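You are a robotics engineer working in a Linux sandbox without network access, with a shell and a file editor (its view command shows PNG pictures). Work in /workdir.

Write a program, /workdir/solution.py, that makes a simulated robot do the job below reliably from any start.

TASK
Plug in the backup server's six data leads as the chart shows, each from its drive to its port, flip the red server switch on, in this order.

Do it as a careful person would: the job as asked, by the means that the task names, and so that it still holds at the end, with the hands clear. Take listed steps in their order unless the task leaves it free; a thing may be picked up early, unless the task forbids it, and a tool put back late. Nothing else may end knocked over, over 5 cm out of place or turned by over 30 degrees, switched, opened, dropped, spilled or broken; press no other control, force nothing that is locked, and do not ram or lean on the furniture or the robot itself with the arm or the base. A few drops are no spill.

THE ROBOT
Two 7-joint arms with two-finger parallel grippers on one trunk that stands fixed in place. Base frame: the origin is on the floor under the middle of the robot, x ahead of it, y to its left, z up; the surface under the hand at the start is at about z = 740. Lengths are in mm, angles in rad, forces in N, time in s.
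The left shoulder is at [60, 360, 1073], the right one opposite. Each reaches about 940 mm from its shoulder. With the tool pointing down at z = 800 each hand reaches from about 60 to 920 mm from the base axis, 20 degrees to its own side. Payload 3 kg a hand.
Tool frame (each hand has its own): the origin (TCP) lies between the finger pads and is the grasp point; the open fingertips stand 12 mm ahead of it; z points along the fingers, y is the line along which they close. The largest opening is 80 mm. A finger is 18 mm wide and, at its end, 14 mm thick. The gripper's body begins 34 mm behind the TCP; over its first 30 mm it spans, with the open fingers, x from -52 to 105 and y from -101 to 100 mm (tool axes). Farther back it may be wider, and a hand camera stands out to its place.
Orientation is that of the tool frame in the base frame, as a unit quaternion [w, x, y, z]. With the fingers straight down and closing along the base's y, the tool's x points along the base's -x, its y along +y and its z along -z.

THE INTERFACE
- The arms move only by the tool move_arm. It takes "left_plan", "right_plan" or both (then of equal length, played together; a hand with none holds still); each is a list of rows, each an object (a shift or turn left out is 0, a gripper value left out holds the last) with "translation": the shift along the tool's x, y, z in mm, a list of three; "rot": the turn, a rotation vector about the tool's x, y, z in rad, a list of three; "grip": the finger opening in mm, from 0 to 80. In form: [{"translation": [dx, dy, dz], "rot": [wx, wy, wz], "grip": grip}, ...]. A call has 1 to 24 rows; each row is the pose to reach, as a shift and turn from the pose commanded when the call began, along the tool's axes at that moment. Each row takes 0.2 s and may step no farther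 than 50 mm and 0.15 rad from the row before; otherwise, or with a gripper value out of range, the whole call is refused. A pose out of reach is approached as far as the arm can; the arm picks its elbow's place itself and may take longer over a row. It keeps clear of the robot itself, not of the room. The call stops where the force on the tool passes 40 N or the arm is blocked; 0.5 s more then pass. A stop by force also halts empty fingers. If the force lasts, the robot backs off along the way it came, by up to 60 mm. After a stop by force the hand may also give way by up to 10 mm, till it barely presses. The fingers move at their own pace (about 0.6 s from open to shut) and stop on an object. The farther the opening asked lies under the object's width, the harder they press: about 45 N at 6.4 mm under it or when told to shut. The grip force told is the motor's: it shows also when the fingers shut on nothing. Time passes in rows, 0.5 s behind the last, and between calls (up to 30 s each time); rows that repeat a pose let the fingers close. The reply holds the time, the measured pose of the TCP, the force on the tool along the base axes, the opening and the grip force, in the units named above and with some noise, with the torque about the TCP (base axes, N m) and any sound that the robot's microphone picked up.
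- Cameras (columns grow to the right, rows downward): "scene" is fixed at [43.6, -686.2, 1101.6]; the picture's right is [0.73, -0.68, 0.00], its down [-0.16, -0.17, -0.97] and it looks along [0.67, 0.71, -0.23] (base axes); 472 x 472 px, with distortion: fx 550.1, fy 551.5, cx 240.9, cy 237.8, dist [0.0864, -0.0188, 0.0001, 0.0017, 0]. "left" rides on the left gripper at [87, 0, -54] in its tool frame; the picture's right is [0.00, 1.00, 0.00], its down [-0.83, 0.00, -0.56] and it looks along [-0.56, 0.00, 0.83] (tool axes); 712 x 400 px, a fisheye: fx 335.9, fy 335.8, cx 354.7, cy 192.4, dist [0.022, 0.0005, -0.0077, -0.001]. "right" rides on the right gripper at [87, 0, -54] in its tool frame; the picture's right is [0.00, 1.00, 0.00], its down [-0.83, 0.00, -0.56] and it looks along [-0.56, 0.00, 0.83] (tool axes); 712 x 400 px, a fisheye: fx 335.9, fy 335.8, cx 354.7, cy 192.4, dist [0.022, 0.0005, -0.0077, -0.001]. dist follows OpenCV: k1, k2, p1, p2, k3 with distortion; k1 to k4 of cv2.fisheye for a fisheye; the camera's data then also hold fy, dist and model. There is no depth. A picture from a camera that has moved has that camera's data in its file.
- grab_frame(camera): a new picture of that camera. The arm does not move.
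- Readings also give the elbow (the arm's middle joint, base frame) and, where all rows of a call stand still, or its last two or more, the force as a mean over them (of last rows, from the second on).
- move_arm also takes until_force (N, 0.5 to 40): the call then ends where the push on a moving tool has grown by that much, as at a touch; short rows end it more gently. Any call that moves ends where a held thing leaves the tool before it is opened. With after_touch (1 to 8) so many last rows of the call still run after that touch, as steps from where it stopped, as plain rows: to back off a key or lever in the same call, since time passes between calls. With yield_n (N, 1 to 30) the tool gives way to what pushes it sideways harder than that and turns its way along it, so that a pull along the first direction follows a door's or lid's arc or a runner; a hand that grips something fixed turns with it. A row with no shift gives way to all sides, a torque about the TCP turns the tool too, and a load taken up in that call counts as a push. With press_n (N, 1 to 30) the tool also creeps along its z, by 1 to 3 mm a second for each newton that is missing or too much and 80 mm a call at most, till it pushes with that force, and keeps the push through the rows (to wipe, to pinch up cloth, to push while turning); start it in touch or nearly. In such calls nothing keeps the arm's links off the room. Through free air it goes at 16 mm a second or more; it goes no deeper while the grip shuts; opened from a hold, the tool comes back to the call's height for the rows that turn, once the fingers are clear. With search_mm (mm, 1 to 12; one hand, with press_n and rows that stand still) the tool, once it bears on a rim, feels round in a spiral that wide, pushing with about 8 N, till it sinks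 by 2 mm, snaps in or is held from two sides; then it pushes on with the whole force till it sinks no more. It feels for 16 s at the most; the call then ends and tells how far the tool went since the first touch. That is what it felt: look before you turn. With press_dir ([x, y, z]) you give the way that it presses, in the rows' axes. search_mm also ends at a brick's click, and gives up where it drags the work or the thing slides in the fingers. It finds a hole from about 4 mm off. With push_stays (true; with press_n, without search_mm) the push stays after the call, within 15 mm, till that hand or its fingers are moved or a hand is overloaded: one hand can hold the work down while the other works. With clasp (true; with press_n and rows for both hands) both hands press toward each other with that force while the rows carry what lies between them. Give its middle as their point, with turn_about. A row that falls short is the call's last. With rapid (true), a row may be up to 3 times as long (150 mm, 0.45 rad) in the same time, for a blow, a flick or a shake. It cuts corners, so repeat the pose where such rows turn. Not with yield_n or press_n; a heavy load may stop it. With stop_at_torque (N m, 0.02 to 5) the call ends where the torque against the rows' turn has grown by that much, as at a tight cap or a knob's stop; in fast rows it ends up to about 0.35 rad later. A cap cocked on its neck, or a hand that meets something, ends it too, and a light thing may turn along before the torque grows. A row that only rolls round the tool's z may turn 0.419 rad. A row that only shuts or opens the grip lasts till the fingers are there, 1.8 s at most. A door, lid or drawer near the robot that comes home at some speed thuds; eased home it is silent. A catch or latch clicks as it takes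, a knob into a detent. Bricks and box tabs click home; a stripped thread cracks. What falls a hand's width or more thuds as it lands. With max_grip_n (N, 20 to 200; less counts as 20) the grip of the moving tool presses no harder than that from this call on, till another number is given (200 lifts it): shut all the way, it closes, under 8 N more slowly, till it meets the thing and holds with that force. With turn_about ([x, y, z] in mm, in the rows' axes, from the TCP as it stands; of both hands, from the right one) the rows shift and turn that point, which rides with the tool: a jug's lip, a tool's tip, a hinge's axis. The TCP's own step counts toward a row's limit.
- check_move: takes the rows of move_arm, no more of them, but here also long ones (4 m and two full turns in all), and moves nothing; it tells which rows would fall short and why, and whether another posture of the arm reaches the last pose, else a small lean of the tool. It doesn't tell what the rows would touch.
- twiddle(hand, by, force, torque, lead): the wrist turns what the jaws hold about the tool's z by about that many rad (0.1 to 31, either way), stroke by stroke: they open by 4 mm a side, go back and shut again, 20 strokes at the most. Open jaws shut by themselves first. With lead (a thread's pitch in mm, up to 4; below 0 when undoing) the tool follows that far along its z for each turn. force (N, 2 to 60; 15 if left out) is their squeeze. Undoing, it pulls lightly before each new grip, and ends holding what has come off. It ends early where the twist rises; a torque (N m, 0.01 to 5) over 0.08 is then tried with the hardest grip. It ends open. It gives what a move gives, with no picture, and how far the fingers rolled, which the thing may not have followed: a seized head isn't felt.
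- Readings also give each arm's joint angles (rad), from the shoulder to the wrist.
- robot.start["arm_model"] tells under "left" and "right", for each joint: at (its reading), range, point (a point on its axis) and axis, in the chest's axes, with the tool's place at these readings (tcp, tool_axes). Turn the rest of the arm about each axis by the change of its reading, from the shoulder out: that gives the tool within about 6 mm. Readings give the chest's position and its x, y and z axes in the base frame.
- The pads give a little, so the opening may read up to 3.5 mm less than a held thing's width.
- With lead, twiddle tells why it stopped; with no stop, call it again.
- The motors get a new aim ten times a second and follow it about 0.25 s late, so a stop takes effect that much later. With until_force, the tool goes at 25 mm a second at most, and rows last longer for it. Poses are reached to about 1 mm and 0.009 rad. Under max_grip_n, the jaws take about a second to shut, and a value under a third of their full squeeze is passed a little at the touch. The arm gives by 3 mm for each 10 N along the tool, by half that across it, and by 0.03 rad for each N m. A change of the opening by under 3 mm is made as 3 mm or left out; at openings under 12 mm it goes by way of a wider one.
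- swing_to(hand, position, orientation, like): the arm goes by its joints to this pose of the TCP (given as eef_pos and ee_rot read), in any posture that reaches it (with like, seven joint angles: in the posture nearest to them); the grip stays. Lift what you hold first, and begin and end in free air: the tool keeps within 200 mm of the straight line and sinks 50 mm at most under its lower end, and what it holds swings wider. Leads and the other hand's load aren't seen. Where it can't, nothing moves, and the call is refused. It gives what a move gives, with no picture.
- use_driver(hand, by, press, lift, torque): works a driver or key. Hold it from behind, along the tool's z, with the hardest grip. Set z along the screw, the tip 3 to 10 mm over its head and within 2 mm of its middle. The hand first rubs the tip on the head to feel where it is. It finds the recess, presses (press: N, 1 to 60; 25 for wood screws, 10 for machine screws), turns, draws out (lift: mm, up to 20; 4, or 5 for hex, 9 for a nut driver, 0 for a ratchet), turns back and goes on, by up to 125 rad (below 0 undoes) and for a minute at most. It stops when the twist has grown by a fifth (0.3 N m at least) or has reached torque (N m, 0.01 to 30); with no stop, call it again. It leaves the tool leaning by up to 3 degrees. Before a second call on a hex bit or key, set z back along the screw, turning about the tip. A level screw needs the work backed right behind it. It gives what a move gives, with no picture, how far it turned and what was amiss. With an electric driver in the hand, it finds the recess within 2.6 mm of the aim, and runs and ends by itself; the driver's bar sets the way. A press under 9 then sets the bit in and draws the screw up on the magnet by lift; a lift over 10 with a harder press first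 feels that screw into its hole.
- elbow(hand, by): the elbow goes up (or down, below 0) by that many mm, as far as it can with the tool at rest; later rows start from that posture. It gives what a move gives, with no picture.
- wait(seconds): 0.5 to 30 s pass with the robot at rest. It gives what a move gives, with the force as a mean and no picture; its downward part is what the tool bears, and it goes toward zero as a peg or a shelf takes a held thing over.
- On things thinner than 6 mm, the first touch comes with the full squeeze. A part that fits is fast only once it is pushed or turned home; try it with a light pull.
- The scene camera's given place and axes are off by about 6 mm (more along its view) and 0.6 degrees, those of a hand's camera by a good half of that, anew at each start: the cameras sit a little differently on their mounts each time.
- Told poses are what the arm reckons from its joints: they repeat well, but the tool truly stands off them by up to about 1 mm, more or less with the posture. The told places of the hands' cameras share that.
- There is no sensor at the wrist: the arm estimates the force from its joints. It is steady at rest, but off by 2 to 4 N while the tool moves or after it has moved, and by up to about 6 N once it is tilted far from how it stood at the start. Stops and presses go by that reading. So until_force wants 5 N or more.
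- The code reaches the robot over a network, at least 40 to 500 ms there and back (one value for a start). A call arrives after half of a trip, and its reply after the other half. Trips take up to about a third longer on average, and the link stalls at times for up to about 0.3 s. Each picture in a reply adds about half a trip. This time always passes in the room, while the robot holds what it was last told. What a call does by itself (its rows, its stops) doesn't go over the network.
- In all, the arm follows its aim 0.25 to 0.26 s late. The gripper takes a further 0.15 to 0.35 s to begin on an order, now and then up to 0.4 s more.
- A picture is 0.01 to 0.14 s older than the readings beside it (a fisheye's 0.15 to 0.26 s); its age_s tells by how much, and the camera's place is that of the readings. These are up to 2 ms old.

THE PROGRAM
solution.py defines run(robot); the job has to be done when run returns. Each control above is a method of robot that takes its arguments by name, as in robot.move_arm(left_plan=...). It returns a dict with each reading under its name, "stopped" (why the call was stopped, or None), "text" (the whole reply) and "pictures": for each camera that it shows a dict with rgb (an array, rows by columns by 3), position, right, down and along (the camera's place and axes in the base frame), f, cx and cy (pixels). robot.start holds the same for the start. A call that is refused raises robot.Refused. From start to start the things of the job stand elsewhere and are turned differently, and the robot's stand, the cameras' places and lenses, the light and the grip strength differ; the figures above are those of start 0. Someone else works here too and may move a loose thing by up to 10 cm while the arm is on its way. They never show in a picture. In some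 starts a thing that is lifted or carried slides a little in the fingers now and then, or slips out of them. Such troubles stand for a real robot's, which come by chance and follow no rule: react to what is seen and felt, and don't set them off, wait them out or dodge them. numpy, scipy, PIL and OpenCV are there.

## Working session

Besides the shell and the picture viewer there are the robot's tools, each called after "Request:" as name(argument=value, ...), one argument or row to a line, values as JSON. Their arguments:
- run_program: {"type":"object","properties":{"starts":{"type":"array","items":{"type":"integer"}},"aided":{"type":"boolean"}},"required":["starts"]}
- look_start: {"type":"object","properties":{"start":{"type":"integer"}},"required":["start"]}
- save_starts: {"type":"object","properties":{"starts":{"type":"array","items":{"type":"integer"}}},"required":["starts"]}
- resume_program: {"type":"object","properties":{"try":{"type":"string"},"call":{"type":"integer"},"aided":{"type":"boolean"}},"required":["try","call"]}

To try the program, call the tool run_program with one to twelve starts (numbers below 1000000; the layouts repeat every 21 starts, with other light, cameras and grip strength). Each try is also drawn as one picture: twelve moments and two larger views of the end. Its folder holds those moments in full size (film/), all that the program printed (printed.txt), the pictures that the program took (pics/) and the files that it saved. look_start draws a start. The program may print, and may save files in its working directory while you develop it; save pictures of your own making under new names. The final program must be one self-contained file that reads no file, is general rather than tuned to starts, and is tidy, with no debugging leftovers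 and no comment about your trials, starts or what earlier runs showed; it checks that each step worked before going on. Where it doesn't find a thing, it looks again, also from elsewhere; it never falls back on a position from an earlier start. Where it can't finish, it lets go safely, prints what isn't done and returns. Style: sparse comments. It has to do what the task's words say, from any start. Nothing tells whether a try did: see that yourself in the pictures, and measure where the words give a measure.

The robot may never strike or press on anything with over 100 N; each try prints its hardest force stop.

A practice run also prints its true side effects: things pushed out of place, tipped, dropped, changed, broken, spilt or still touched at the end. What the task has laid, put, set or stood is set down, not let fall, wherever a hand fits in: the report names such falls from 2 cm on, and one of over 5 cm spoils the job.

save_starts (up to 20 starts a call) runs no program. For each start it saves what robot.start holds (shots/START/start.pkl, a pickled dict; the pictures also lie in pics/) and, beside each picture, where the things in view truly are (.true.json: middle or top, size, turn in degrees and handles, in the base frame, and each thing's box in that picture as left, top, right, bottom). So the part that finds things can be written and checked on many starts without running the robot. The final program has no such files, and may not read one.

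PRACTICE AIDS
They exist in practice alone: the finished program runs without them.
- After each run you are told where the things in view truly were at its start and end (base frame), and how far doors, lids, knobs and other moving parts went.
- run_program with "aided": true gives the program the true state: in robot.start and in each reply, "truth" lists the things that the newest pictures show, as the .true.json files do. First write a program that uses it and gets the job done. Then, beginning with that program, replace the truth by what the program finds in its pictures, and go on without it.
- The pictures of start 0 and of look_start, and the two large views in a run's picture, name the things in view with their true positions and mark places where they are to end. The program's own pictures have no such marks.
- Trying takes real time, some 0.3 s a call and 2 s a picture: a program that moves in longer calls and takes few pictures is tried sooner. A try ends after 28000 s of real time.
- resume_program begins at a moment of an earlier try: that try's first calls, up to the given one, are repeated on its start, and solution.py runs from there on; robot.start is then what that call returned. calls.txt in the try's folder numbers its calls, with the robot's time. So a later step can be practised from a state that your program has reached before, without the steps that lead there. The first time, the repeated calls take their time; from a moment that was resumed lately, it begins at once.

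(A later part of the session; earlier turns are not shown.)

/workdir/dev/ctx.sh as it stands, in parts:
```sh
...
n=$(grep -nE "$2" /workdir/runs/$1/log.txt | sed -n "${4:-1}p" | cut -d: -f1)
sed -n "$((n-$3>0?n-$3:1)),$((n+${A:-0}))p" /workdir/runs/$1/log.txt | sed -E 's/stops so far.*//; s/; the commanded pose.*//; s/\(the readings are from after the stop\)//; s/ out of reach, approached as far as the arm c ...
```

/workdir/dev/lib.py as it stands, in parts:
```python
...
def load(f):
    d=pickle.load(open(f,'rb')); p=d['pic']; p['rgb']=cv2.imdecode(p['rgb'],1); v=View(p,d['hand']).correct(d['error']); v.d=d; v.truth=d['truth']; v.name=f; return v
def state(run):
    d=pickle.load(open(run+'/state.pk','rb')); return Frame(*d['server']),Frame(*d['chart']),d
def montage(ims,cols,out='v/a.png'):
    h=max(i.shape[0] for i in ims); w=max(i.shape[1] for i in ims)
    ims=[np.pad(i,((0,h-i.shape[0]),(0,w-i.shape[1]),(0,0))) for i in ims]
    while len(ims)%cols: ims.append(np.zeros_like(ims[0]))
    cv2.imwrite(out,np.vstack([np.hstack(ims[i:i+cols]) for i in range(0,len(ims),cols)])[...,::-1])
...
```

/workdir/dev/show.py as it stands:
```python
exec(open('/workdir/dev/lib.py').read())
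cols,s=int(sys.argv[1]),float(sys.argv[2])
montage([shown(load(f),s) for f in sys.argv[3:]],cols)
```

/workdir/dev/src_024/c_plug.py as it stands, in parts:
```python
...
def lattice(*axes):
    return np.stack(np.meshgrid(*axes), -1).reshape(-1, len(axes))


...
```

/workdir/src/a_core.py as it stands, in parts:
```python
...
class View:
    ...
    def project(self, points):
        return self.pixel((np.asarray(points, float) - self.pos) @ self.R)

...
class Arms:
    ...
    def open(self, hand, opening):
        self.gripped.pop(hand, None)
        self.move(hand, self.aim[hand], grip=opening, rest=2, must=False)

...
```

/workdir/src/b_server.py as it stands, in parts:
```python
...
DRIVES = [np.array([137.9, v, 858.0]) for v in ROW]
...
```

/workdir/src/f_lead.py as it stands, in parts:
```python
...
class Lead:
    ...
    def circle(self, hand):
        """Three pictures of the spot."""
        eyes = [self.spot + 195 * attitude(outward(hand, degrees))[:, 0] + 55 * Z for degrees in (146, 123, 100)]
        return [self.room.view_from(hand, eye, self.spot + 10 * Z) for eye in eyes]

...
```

View /workdir/v/a.png

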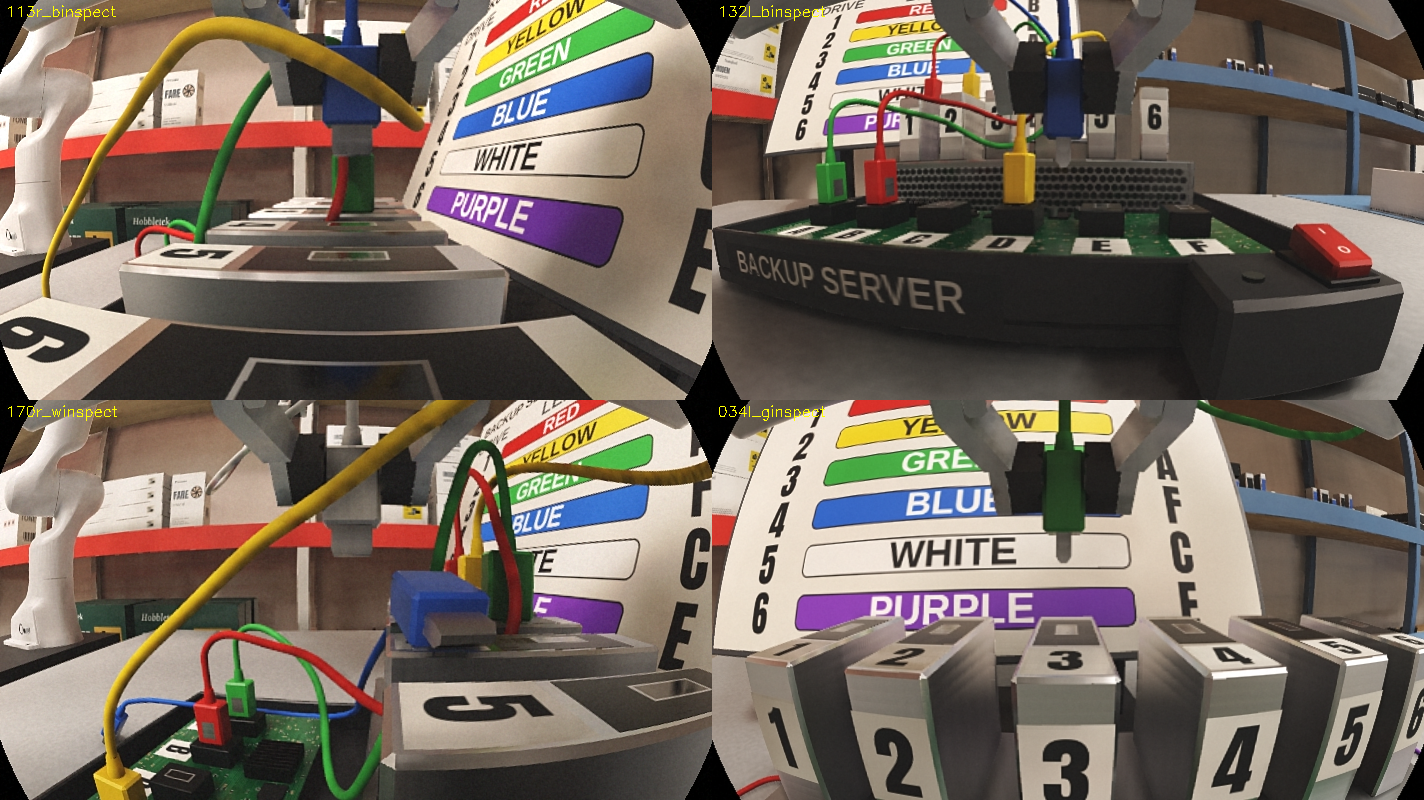

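```bash
cd /workdir; sed -n 462,480p runs/026_start12/log.txt | sed -E 's/stops so far.*//; s/; the commanded pose.*//; s/ q\[[^]]*\]//; s/\(the readings are from after the stop\)//' | cut -c1-220; cat > dev/srv.py <<'E'
import pickle,glob,sys
for run in sys.argv[1:]:
    last={}
    for f in sorted(glob.glob(run+'/[0-9]*.pk'),key=lambda f:int(''.join(c for c in f.split('/')[-1][:5] if c.isdigit()))):
        d=pickle.load(open(f,'rb'))
        for t in d['truth'] or []:
            if 'plug' in t['name'] or 'lead' in t['name']: continue
            c=t.get('centre') or t.get('top'); k=t['name']
            if c is None: continue
            s=(tuple(c),t.get('yaw'))
            if k in last and (max(abs(a-b) for a,b in zip(s[0],last[k][0]))>1.5) and 'box' not in k and ('server' in k or 'chart' in k): print(f[5:],round(d['time']),k,last[k],'->',s)
            if k not in last or max(abs(a-b) for a,b in zip(s[0],last[k][0]))>1.5: last[k]=s
    print(run,list(last))
E
python3 dev/srv.py runs/026_start{12,6,9,1,2} | cut -c1-250 | head -40
```

```text
 787.7 bpress move r p[694 -89 877] hd85 ln46 w16.4 F[-10  -4  32] el[ 312 -325 1278] heard: snap
   # PRESS right [10] True depth 9.2
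 788.8 binsert move r p[694 -89 877] hd85 ln46 w16.4 F[18  6 -1] el[ 310 -324 1280] 
 791.0 bleave move r p[694 -89 877] hd85 ln46 w30.4 F[ 1  0 -1] el[ 310 -324 1280] 
 792.4 bleave move r p[ 686 -121  906] hd86 ln45 w30.4 F[ 1  2 -2] el[ 291 -336 1303] 
 794.1 bleave move r p[ 675 -128  998] hd87 ln21 w30.4 F[0 0 0] el[ 247 -314 1337] 
   # SETBACK leave a move ended early: stopped in row 4 (right hand): the force on the tool passed its limit at 42 N 
 795.5 bwithdraw move r p[ 675 -142 1034] hd87 ln21 w30.4 F[ 0  0 -2] el[ 235 -320 1346] 
 798.5 bwithdraw swin r p[ 470 -350 1070] hd-0 ln8 w30.4 F[ 0  0 -1] el[  34 -357 1399] 
 802.5 bto_port move l p[ 473 -148  880] hd-5 ln48 w11.2 F[ 0 -1  0] el[  81  107 1279] 
 804.9 bto_port move l p[ 543 -155  829] hd-5 ln47 w11.2 F[0 0 0] el[ 118   70 1212] 
   # HELD 132 left off [-3.2  0.1  1.4] lean 47 w 11.2 True d[-0.5 -0.3 -0.2] yaw0 tilt0/0
 807.2 binsert move l p[ 543 -155  811] hd-5 ln47 w11.2 F[-1  0  0] el[ 118   64 1198] 
 809.4 bpress move l p[ 542 -155  788] hd-4 ln48 w11.2 F[-2  6 23] el[ 116   55 1176] 
   # PRESS left [] False depth 21.9
 811.6 bpress move l p[ 541 -155  787] hd-5 ln52 w11.2 F[-4  4 29] el[  92   45 1152] 
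   # PRESS left [-5] False depth 22.3
 813.8 bpress move l p[ 544 -156  789] hd-5 ln43 w11.2 F[-8  9 33] el[ 144   70 1197] 
   # PRESS left [10] False depth 21.3
runs/026_start12 []
runs/026_start6 []
runs/026_start9 []
runs/026_start1 []
runs/026_start2 []
```

```bash
cd /workdir; python3 - <<'E'
import pickle,glob
for n in (113,131,132,170):
    f=glob.glob(f'runs/026_start12/{n:03d}*.pk')[0]; d=pickle.load(open(f,'rb'))
    print(f,[(t['name'],t.get('centre'),t.get('yaw')) for t in d['truth']])
E
python3 dev/show.py 2 1 runs/026_start12/131r*.pk runs/026_start12/121r*.pk;  python3 - <<'E'
import cv2,glob
fs=sorted(glob.glob('/workdir/runs/026_start12/film/*')); print(fs)
E
```

```text
runs/026_start12/113r_binspect.pk [('red data lead', [658.0, -23.0, 870.0], None), ('red plug', [564.0, 4.0, 792.0], 176.0), ('red plug', [704.0, 33.0, 870.0], -5.0), ('yellow data lead', [656.0, -81.0, 885.0], None), ('yellow plug', [557.0, -76.0, 792.0], -4.0), ('yellow plug', [701.0, -7.0, 870.0], -6.0), ('green data lead', [637.0, -38.0, 858.0], None), ('green plug', [566.0, 44.0, 792.0], 174.0), ('green plug', [698.0, -47.0, 870.0], -6.0), ('blue data lead', [707.0, -5.0, 1023.0], None), ('blue plug', [643.0, 119.0, 1028.0], -90.0), ('blue plug', [695.0, -86.0, 900.0], -4.0), ('white data lead', [561.0, 326.0, 743.0], None), ('white plug', [451.0, 308.0, 746.0], -74.0), ('white plug', [471.0, 271.0, 746.0], -71.0), ('purple data lead', [681.0, -300.0, 743.0], None)]
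runs/026_start12/131r_binspect.pk [('red data lead', [658.0, -23.0, 870.0], None), ('red plug', [563.0, 4.0, 792.0], 174.0), ('red plug', [704.0, 33.0, 870.0], -6.0), ('yellow data lead', [660.0, -81.0, 886.0], None), ('yellow plug', [558.0, -76.0, 792.0], -5.0), ('yellow plug', [701.0, -7.0, 870.0], -6.0), ('green data lead', [637.0, -38.0, 857.0], None), ('green plug', [566.0, 44.0, 792.0], 173.0), ('green plug', [698.0, -47.0, 870.0], -6.0), ('blue data lead', [708.0, -5.0, 1021.0], None), ('blue plug', [643.0, 119.0, 1028.0], -90.0), ('blue plug', [694.0, -86.0, 898.0], -2.0), ('white data lead', [561.0, 326.0, 743.0], None), ('white plug', [451.0, 308.0, 746.0], -74.0), ('white plug', [471.0, 271.0, 746.0], -71.0), ('purple data lead', [681.0, -300.0, 743.0], None)]
runs/026_start12/132l_binspect.pk [('red data lead', [711.0, -95.0, 869.0], None), ('red plug', [620.0, -59.0, 792.0], 168.0), ('red plug', [763.0, -44.0, 870.0], -11.0), ('yellow data lead', [709.0, -155.0, 889.0], None), ('yellow plug', [606.0, -138.0, 793.0], -10.0), ('yellow plug', [756.0, -84.0, 870.0], -11.0), ('green data lead', [689.0, -108.0, 857.0], None), ('green plug', [627.0, -19.0, 792.0], 168.0), ('green plug', [749.0, -123.0, 870.0], -12.0), ('blue data lead', [647.0, -117.0, 921.0], None), ('blue plug', [551.0, -155.0, 820.0], -5.0), ('blue plug', [742.0, -161.0, 870.0], -10.0), ('white data lead', [561.0, 326.0, 743.0], None), ('white plug', [451.0, 308.0, 746.0], -74.0), ('white plug', [471.0, 271.0, 746.0], -71.0), ('purple data lead', [682.0, -305.0, 743.0], None)]
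runs/026_start12/170r_winspect.pk [('red data lead', [709.0, -91.0, 868.0], None), ('red plug', [618.0, -56.0, 792.0], 168.0), ('red plug', [760.0, -39.0, 870.0], -12.0), ('yellow data lead', [711.0, -150.0, 889.0], None), ('yellow plug', [606.0, -135.0, 792.0], -10.0), ('yellow plug', [754.0, -79.0, 870.0], -11.0), ('green data lead', [691.0, -93.0, 843.0], None), ('green plug', [624.0, -16.0, 792.0], 168.0), ('green plug', [747.0, -118.0, 870.0], -11.0), ('blue data lead', [652.0, -25.0, 797.0], None), ('blue plug', [506.0, -6.0, 757.0], -85.0), ('blue plug', [710.0, -150.0, 866.0], 0.0), ('white data lead', [642.0, -24.0, 972.0], None), ('white plug', [692.0, -125.0, 899.0], -4.0), ('white plug', [639.0, 81.0, 1031.0], -90.0), ('purple data lead', [682.0, -305.0, 743.0], None)]
['/workdir/runs/026_start12/film/00_0s.png', '/workdir/runs/026_start12/film/01_86s.png', '/workdir/runs/026_start12/film/02_134s.png', '/workdir/runs/026_start12/film/03_269s.png', '/workdir/runs/026_start12/film/04_521s.png', '/workdir/runs/026_start12/film/05_716s.png', '/workdir/runs/026_start12/film/06_977s.png', '/workdir/runs/026_start12/film/07_1205s.png', '/workdir/runs/026_start12/film/08_1648s.png', '/workdir/runs/026_start12/film/09_2250s.png', '/workdir/runs/026_start12/film/10_2494s.png', '/workdir/runs/026_start12/film/11_2887s.png']
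```

View /workdir/v/a.png

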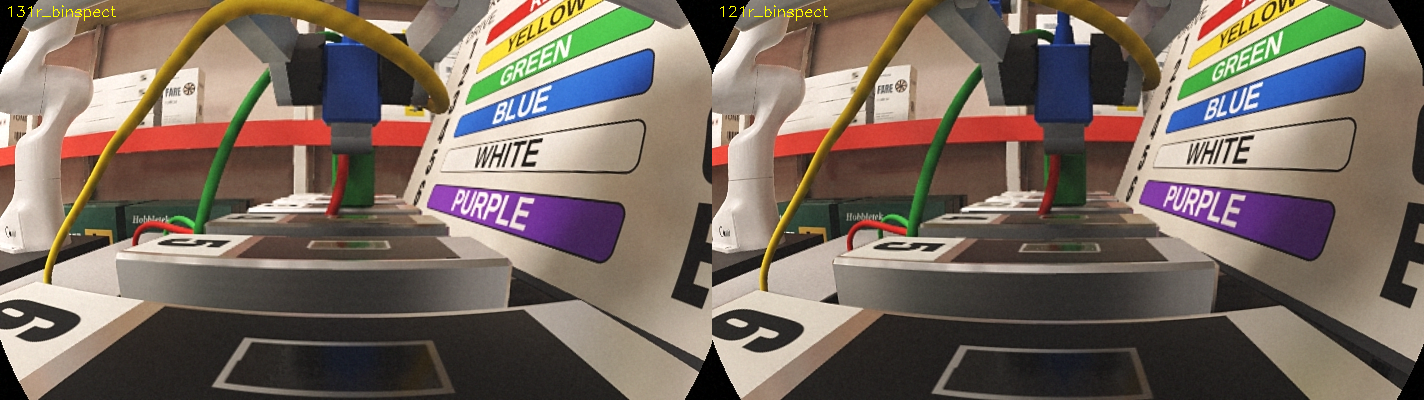

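```bash
cd /workdir; ls runs/026_start6/*overview* | head -6; python3 dev/show.py 2 1 $(ls runs/026_start6/*overview* | sed -n '1p;3p') $(ls runs/026_start12/*search* | sed -n '7p;8p') runs/026_start6/169r*.pk runs/026_start6/204r*.pk
```

```text
runs/026_start6/244l_poverview.pk
runs/026_start6/245l_poverview.pk
runs/026_start6/246l_poverview.pk
runs/026_start6/247r_poverview.pk
runs/026_start6/248r_poverview.pk
runs/026_start6/249r_poverview.pk
```

View /workdir/v/a.png

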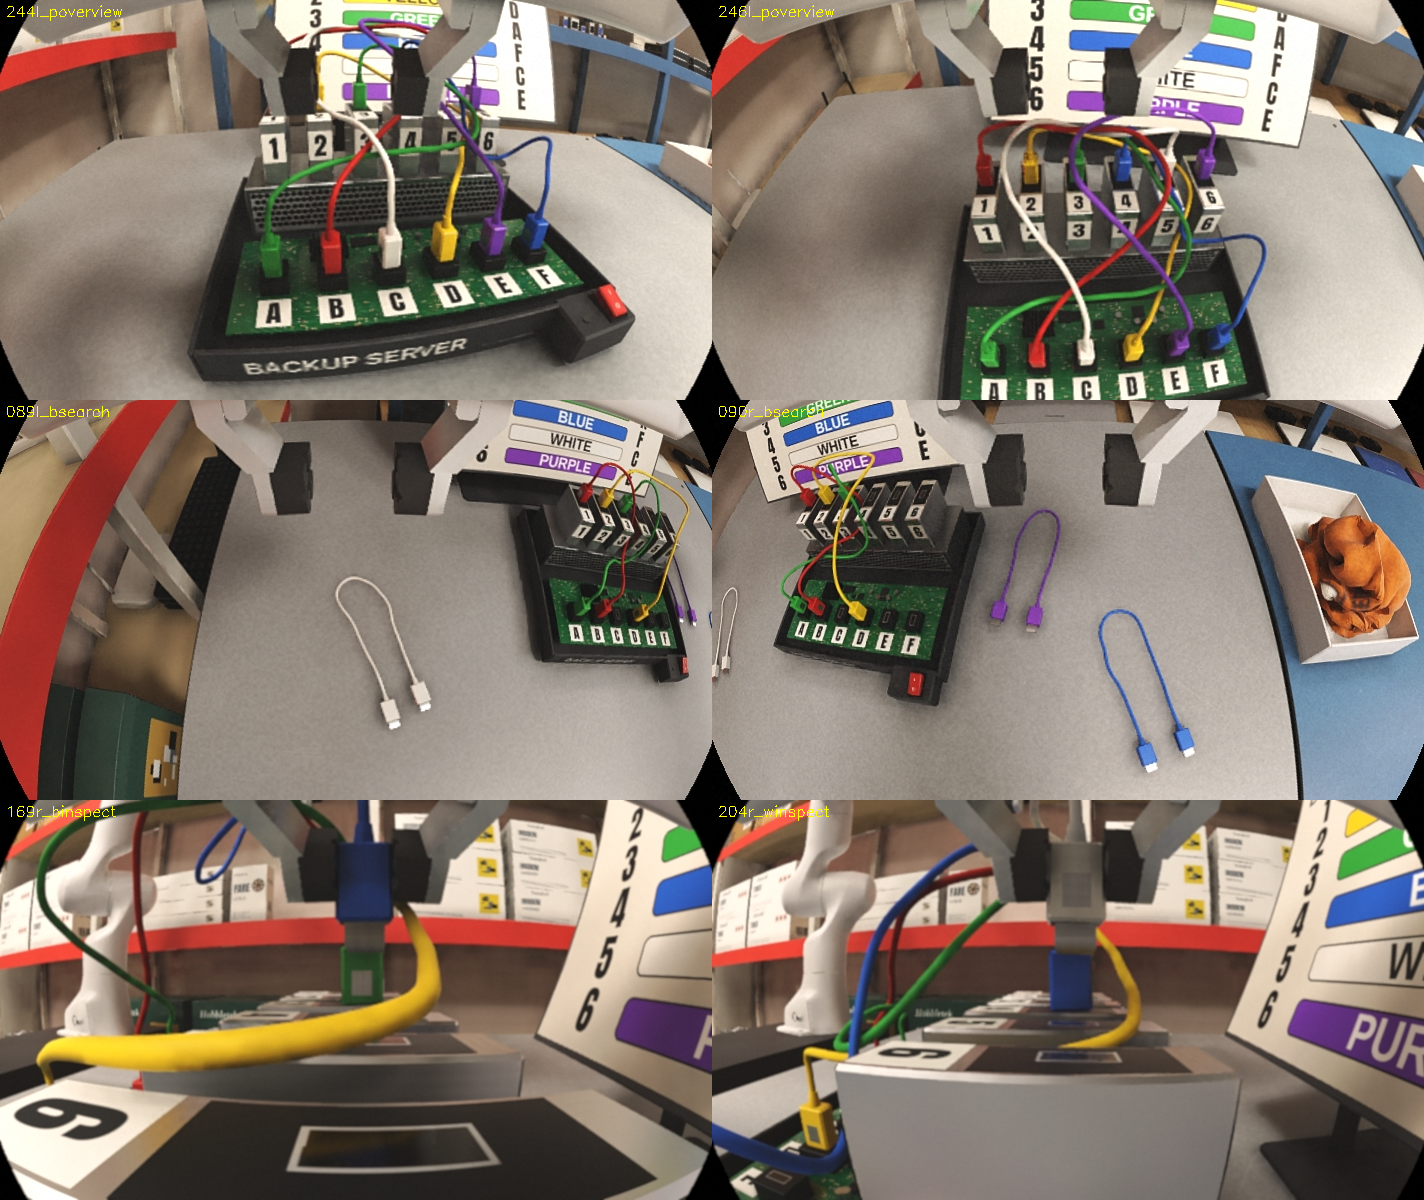

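```bash
cd /workdir; python3 dev/show.py 3 0.66 runs/024_start0/{151r,198r}*.pk runs/024_start17/{126r,161r}*.pk runs/024_start8/{150r,176r}*.pk runs/026_start1/109r*.pk runs/026_start2/237r*.pk runs/026_start6/242r*.pk; grep -nE "LEAD|SETBACK" runs/026_start10/log.txt | cut -c1-130 | head -24
```

```text
15:   # LEAD green
100:   # LEAD yellow
135:   # SETBACK let_hang the plug slipped out of the right hand
192:   # LEAD red
311:   # SETBACK insert the red plug did not go in
399:   # SETBACK insert the red plug did not go in
491:   # SETBACK insert the red plug did not go in
581:   # SETBACK insert the red plug did not go in
969:   # LEAD blue
992:   # SETBACK search no blue plug was found within reach
1019:   # SETBACK search no blue plug was found within reach
1046:   # SETBACK search no blue plug was found within reach
1073:   # SETBACK search no blue plug was found within reach
1100:   # SETBACK search no blue plug was found within reach
1127:   # SETBACK search no blue plug was found within reach
1154:   # SETBACK search no blue plug was found within reach
1181:   # SETBACK search no blue plug was found within reach
1186:   # LEAD white
1309:   # SETBACK insert the white plug did not go in
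1397:   # SETBACK insert the white plug did not go in
1450:   # SETBACK insert the white plug did not go in
1533:   # SETBACK insert the white plug did not go in
1622:   # SETBACK insert the white plug did not go in
1710:   # SETBACK insert the white plug did not go inTraceback (most recent call last):
  File "/workdir/dev/show.py", line 3, in <module>
    montage([shown(load(f),s) for f in sys.argv[3:]],cols)
                   ~~~~^^^
  File "<string>", line 7, in load
FileNotFoundError: [Errno 2] No such file or directory: 'runs/026_start6/242r*.pk'
```

View /workdir/v/a.png

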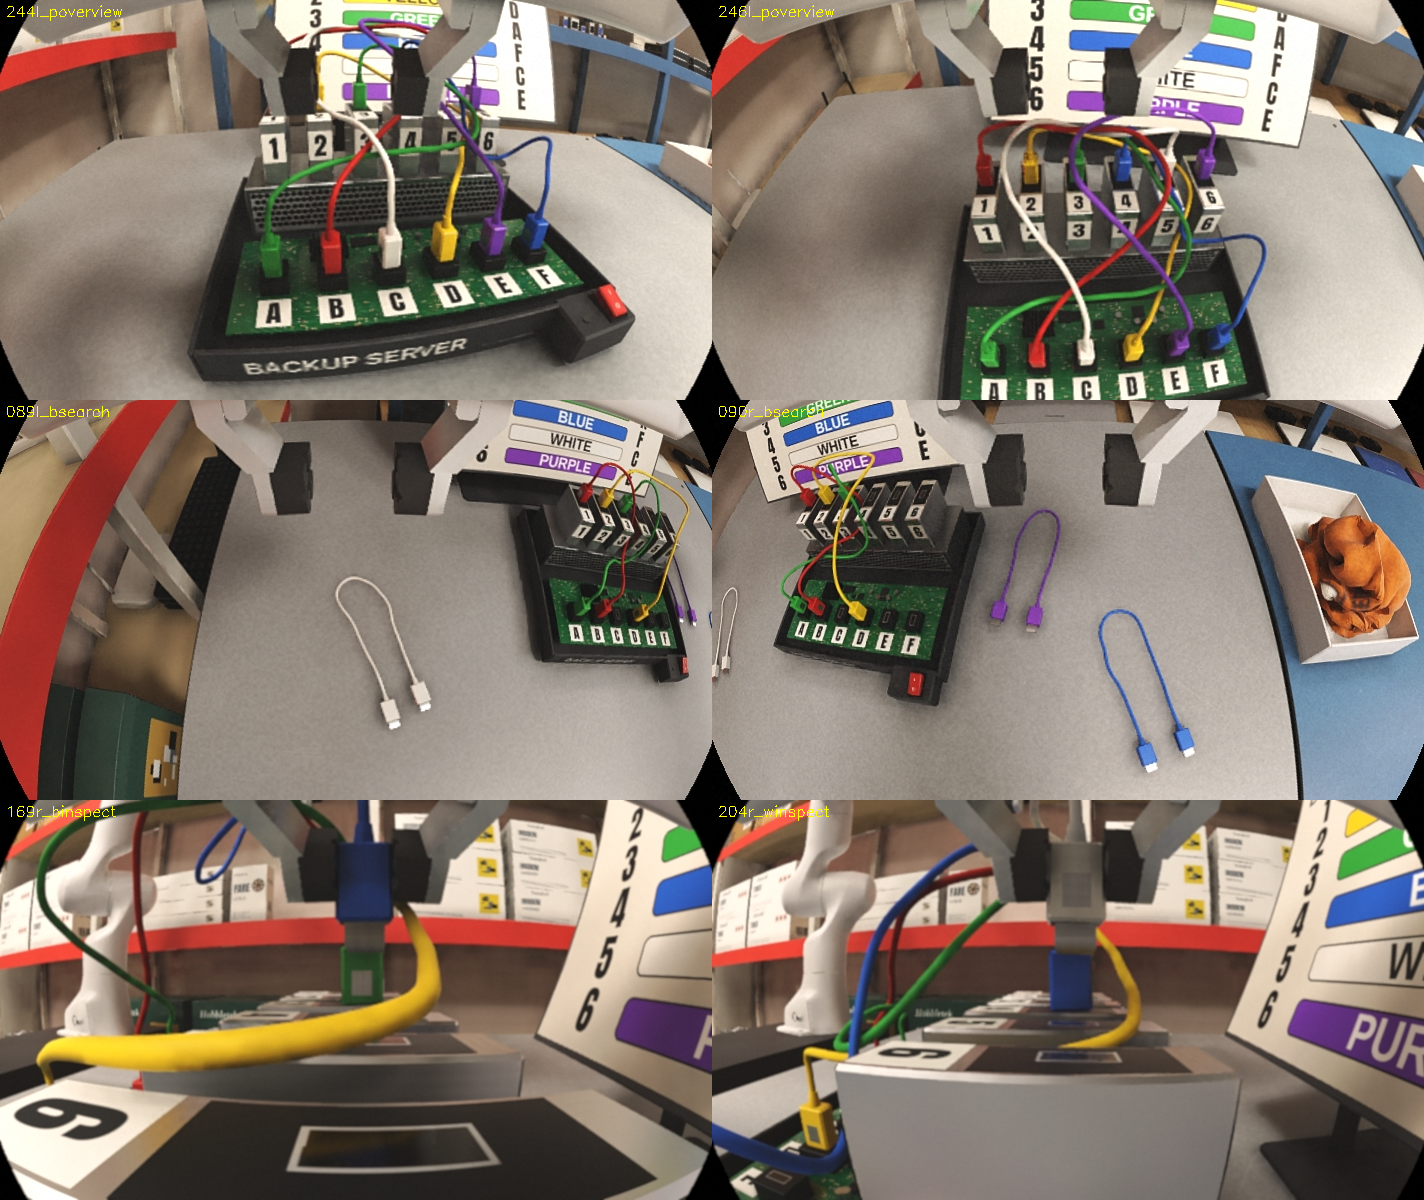

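```bash
cd /workdir; grep -nE "PRESS|HELD" runs/026_start10/log.txt | awk -F: '$1>192 && $1<400' | cut -c1-130 | head -26; python3 dev/show.py 3 0.66 runs/024_start0/{151r,198r}*.pk runs/024_start17/{126r,161r}*.pk runs/024_start8/{150r,176r}*.pk runs/026_start1/109r*.pk runs/026_start2/237r*.pk $(ls runs/026_start10/*rinspect* | sed -n 4p)
```

```text
223:   # HELD 76 right off [ 3.   0.9 -0.3] lean 47 w 12.0 True d[ 0.6 -0.7 -1.9] yaw0 tilt21/22
250:   # HELD 85 left off [ 0.8 -0.7 -0.2] lean 50 w 16.1 True d[ 0.4 -1.   0.7] yaw0 tilt16/16
257:   # HELD 86 left off [ 0.6 -2.1  0.2] lean 50 w 16.1 True d[ 0.2  0.2 -0.5] yaw-0 tilt0/0
260:   # PRESS left [] False depth 0.5
263:   # HELD 87 left off [ 0.6 -3.  -0. ] lean 50 w 16.1 True d[-0.   1.2 -0.3] yaw0 tilt0/0
266:   # PRESS left [] False depth 0.2
269:   # HELD 88 left off [ 0.6 -2.9  0.1] lean 50 w 16.1 True d[0.7 1.4 0.1] yaw-0 tilt0/0
272:   # PRESS left [] False depth 0.4
275:   # HELD 89 left off [ 0.6 -3.1 -0. ] lean 50 w 16.1 True d[ 0.7  0.7 -0.1] yaw-0 tilt0/0
278:   # PRESS left [] False depth 0.4
281:   # HELD 90 left off [ 0.6 -2.9 -0.2] lean 50 w 16.1 True d[ 0.2  0.6 -0.3] yaw-0 tilt0/0
284:   # PRESS left [] False depth 0.3
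287:   # HELD 91 left off [ 0.6 -2.8 -0.2] lean 50 w 16.1 True d[ 0.6  1.6 -0.4] yaw-0 tilt0/0
290:   # PRESS left [] False depth 0.2
293:   # HELD 92 left off [ 0.6 -2.9 -0.2] lean 50 w 16.1 True d[0.6 1.3 0.2] yaw-0 tilt0/0
296:   # PRESS left [] False depth 0.6
299:   # HELD 93 left off [ 0.6 -3.3 -0.1] lean 50 w 16.1 True d[ 0.   1.9 -0.9] yaw-0 tilt0/0
302:   # PRESS left [] False depth 0.5
305:   # HELD 94 left off [ 0.6 -3.  -0.3] lean 50 w 16.1 True d[ 0.7  1.  -0.5] yaw-0 tilt0/0
308:   # PRESS left [] False depth 0.3
338:   # HELD 103 left off [ 0.7  0.2 -2.1] lean 50 w 16.1 True d[ 0.8 -0.3  0.4] yaw-0 tilt16/17
345:   # HELD 104 left off [ 0.7  0.3 -2. ] lean 50 w 16.1 True d[0.8 0.  0.8] yaw-0 tilt0/1
348:   # PRESS left [] False depth 0.1
351:   # HELD 105 left off [ 0.7  0.6 -2.1] lean 50 w 16.1 True d[ 0.9 -0.3  0.7] yaw0 tilt0/1
354:   # PRESS left [] False depth 0.2
357:   # HELD 106 left off [ 0.7  0.6 -2.1] lean 50 w 16.1 True d[ 0.8 -0.3 -0.1] yaw0 tilt0/1
```

View /workdir/v/a.png

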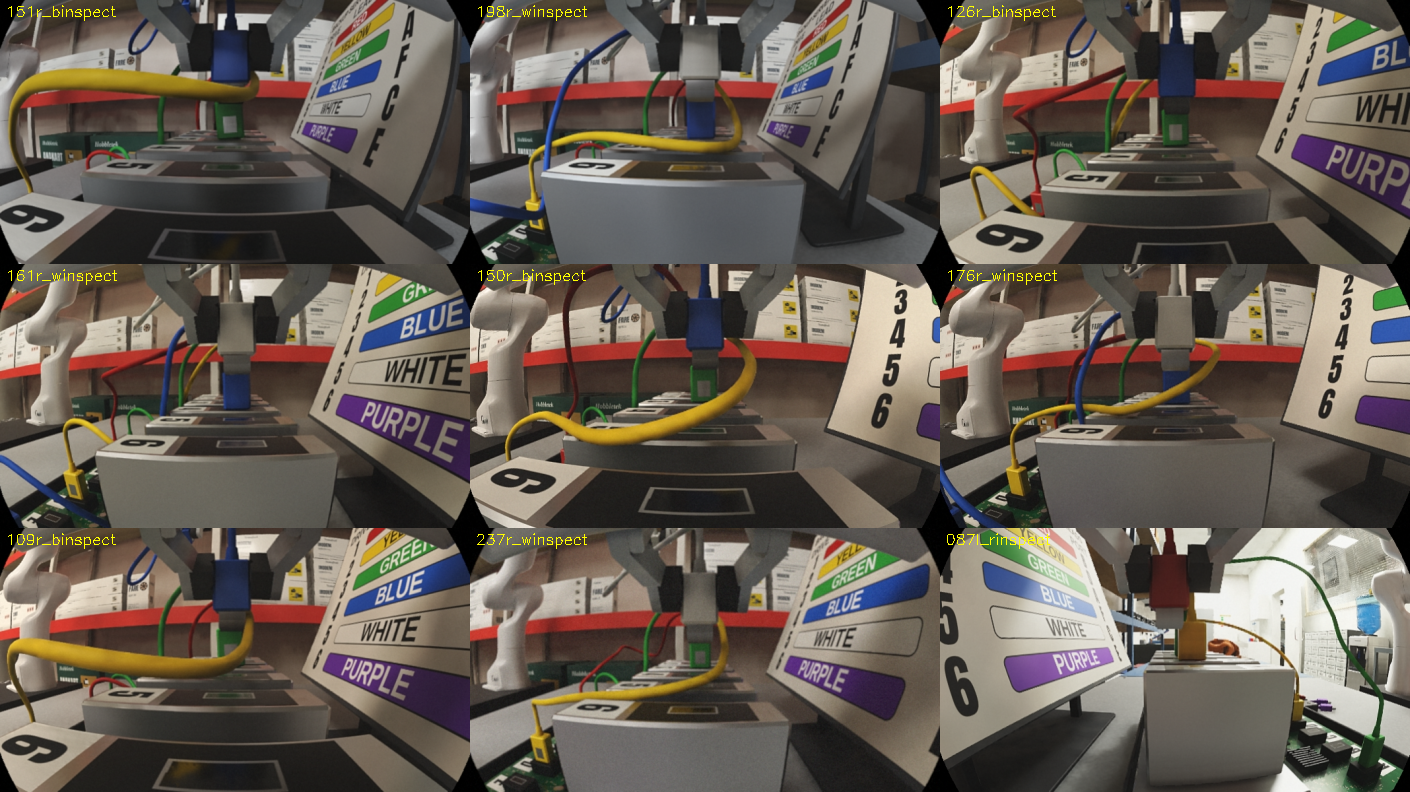

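```bash
cd /workdir; cat > dev/srv.py <<'E'
exec(open('/workdir/dev/lib.py').read())
import re
for run in sys.argv[1:]:
    server,chart,st=state(run); last={}; print(run); n=0
    for f in sorted(glob.glob(run+'/[0-9]*.pk'),key=lambda f:int(re.match(r'\d+',f.split('/')[-1])[0])):
        d=pickle.load(open(f,'rb')); out=[]
        for t in d['truth'] or []:
            if 'plug' not in t['name']: continue
            c=np.array(t['centre'],float); k=(t['name'],round(c[2]/78-0.15))
            if min(abs(c[2]-792),abs(c[2]-870))>1 or t['tilt']>6: continue
            if k in last and np.abs(c-last[k]).max()>1.5: out.append((k[0][:1],k[1],(c-last[k])[:2].tolist()))
            if k not in last or np.abs(c-last[k]).max()>1.5: last[k]=c
        if out: print('  ',f.split('/')[-1][:-3],round(d['time']),out[:4]); n+=1
        if n>5: break
E
python3 dev/srv.py runs/026_start{10,6,9,1,2} runs/024_start{0,8,17} | cut -c1-200; sed -n 165,192p runs/026_start10/log.txt | sed -E 's/stops so far.*//; s/; the commanded pose.*//; s/ el\[[^]]*\] q\[[^]]*\]//' | cut -c1-190
```

```text
runs/026_start10
   068r_rhanging 330 [('y', 11, [-14.0, -4.0]), ('y', 10, [-8.0, -13.0]), ('g', 11, [-11.0, -3.0]), ('g', 10, [-16.0, -14.0])]
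   530r_winspect 2294 [('y', 10, [2.0, 0.0])]
   1000r_winspect 4860 [('y', 11, [2.0, 0.0])]
   1038l_psearch 5081 [('y', 10, [1.0, 2.0]), ('g', 10, [2.0, 1.0])]
runs/026_start6
runs/026_start9
   380l_rsearch 2532 [('b', 10, [2.0, -2.0]), ('w', 10, [1.0, -2.0])]
runs/026_start1
runs/026_start2
runs/024_start0
runs/024_start8
   212l_pinspect 1266 [('r', 10, [-2.0, 0.0])]
runs/024_start17
   # HELD 62 right off [-2.7  1.  -0.9] lean 47 w 11.3 True d[ 1.4 -1.  -0.6] yaw-1 tilt15/15
 261.1 yto_drive move l p[ 400   68 1200] hd-90 ln0 w16.1 F[ 0 -1  1] 
 263.4 yto_drive move l p[ 400  110 1090] hd-90 ln25 w16.1 F[ 0 -1  2] 
 263.4 yto_drive move r p[ 400 -110 1090] hd90 ln25 w11.3 F[1 0 0] 
 267.3 yto_drive move l p[ 754  -12 1017] hd-90 ln20 w16.1 F[0 0 0] 
 267.3 yto_drive move r p[ 700 -220 1041] hd90 ln0 w11.3 F[ 2  0 -1] 
 269.8 yto_drive move l p[754 -12 907] hd-86 ln50 w16.1 F[-1  0  0] 
   # HELD 63 left off [ 0.8 -1.2  0.5] lean 50 w 16.1 True d[ 0.6  0.  -0.7] yaw-0 tilt0/1
 271.5 yinsert move l p[754 -12 889] hd-86 ln50 w16.1 F[-1  1  0] 
 273.5 ypress move l p[754 -12 878] hd-86 ln51 w16.1 F[-6  2 19] heard: snap
   # PRESS left [] True depth 9.5
 274.4 yinsert move l p[754 -12 878] hd-86 ln50 w16.1 F[ 9 -5  3] 
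 276.4 yleave move l p[754 -12 878] hd-86 ln51 w30.1 F[ 0 -1  1] 
 277.8 yleave move l p[748  23 905] hd-86 ln50 w30.1 F[ 0 -2  0] 
 279.5 yleave move l p[ 748   52 1038] hd-86 ln15 w30.1 F[-1 -1  0] 
 282.1 yleave swin l p[ 470  350 1070] hd-0 ln8 w30.1 F[3 0 1] 
 287.1 yto_port move r p[ 545 -112  878] hd4 ln47 w11.3 F[0 0 0] 
 289.2 yto_port move r p[ 614 -107  828] hd4 ln47 w11.3 F[ 2 -1  0] 
   # HELD 64 right off [-2.8  0.9 -1. ] lean 48 w 11.3 True d[-2.5  1.1 -0.5] yaw-1 tilt0/1
 290.9 yinsert move r p[ 614 -106  810] hd4 ln48 w11.3 F[ 2 -1  2] 
 292.9 ypress move r p[ 613 -106  798] hd4 ln48 w11.3 F[ 2 -1 19] heard: snap
   # PRESS right [] True depth 9.4
 293.9 yinsert move r p[ 614 -106  798] hd4 ln48 w11.3 F[ 0 -1  2] 
 295.4 yleave move r p[ 615 -107  798] hd4 ln48 w25.3 F[ 2 -1  1] 
 296.8 yleave move r p[ 581 -109  829] hd4 ln48 w25.3 F[ 2 -1 -1] 
 298.7 yleave move r p[ 550 -111 1040] hd4 ln15 w25.3 F[ 2 -1 -1] 
 303.2 yleave swin r p[ 470 -350 1071] hd-0 ln8 w25.3 F[ 0 -1 -1] 
   # LEAD red
```

```bash
cd /workdir; python3 dev/show.py 2 1 runs/026_start10/{064r,066r,065l,063l}*.pk
```

```text
(no output)
```

View /workdir/v/a.png

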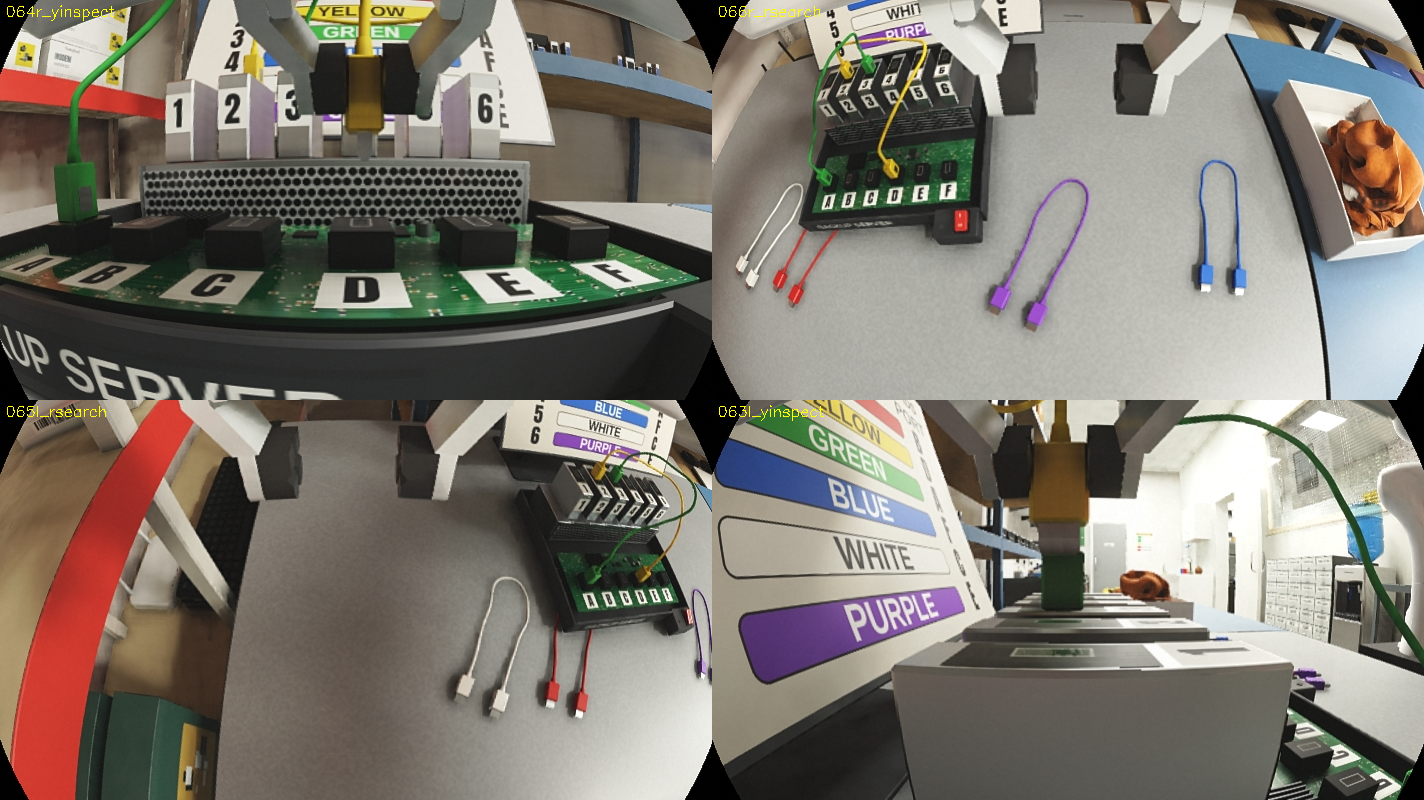

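```bash
cd /workdir; python3 - <<'E'
exec(open('/workdir/dev/lib.py').read())
server,chart,st=state('runs/026_start12'); ims=[]
for n in (113,118,131):
    v=load(glob.glob(f'runs/026_start12/{n}*.pk')[0]); c=v.project(server(DRIVES[3])).astype(int); s=5
    im=cv2.resize(v.rgb[c[1]-30:c[1]+90,c[0]-47:c[0]+47],None,fx=s,fy=s,interpolation=cv2.INTER_CUBIC)
    for p in v.project(server(DRIVES[3]+lattice([-6.9,6.9],[-3.1,3.1],[0]))): cv2.circle(im,tuple(((p-c+[47,30]+.5)*s).astype(int).tolist()),2,(255,0,255),-1)
    ims.append(np.ascontiguousarray(im[::-1,::-1]))
montage(ims,3)
E
sed -n 193,206p runs/026_start10/log.txt | sed -E 's/ el\[[^]]*\] q\[[^]]*\]//' | cut -c1-170; grep -nE "LEAD|SETBACK" runs/026_start1/log.txt | cut -c1-110 | head -12; cat runs/026*/log.txt runs/024*/log.txt | grep "PRESS" | grep "\[\]" | awk '{print $5, int($7+100.5)-100}' | sort | uniq -c | sort -k2,2 -k3,3n | tr '\n' ';'
```

```text
 304.1 rpick swin l p[ 470  350 1070] hd-0 ln8 w30.1 F[ 1 -1  1] 
 304.8 rpick swin r p[ 470 -350 1071] hd-0 ln8 w25.3 F[ 0  0 -1] 
   # TABLE 65 [(0.98, [463.0, 98.0], 'd[-0.2 -0.9  0. ] yaw-1 tilt90/90'), (0.96, [445.0, 54.0], 'd[-0.9 -1.1  0.1] yaw-1 tilt90/90')]
   # TABLE 66 [(0.96, [447.0, 54.0], 'd[ 1.2 -0.8  0.1] yaw-0 tilt90/90'), (0.93, [465.0, 98.0], 'd[ 1.7 -0.4  0.1] yaw-1 tilt90/90')]
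 309.6 rpick move l p[ 463   99 1000] hd-21 ln0 w25.3 F[0 0 0] 
 312.1 rpick move l p[463  98 835] hd-21 ln0 w25.3 F[1 1 2] 
   # TABLE 67 [(0.96, [445.0, 55.0], 'd[-0.6  0.1  0.7] yaw0 tilt89/90'), (0.94, [464.0, 99.0], 'd[0.2 0.2 0.6] yaw-1 tilt90/90')]
 314.3 rpick move l p[464  99 777] hd-21 ln0 w25.3 F[1 0 2] 
 315.9 rpick move l p[463  99 755] hd-21 ln0 w25.3 F[0 0 3] 
 317.5 rpick move l p[463  99 755] hd-21 ln0 w16.1 F[0 0 3] 
 322.1 rhoist move l p[ 400  200 1285] hd-90 ln0 w16.1 F[1 0 1] 
 324.0 rhoist move l p[ 400   67 1285] hd-90 ln0 w16.1 F[-1  1  1] 
 327.9 rcatch move r p[ 430 -200 1011] hd120 ln35 w50.1 F[ 1 -2  2] 
 329.7 rhanging move r p[ 480  -52 1005] hd146 ln43 w50.1 F[ 1 -2  2] 
15:   # LEAD green
132:   # LEAD yellow
223:   # LEAD red
311:   # LEAD blue
398:   # LEAD white
411:   # SETBACK pick the white plug was not taken
423:   # SETBACK pick the white plug was not taken
435:   # SETBACK pick the white plug was not taken
450:   # SETBACK pick the white plug was not taken
468:   # SETBACK pick the white plug was not taken
498:   # SETBACK pick the white plug was not taken
533:   # SETBACK pick the white plug was not taken
      4 False -11;      7 False -10;     10 False -9;      5 False -8;      2 False -6;      6 False -5;      6 False -4;      7 False -3;      1 False -2;     28 False -1;    105 False 0;    303 False 1;     17 False 2;      3 False 3;      1 False 4;      3 False 5;      3 False 6;      4 False 8;      1 False 9;      1 False 10;      1 False 12;      1 False 16;      1 False 18;      1 False 22;      1 True 7;      4 True 8;     17 True 9;     24 True 10;      1 True 11;      1 True 14;
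```

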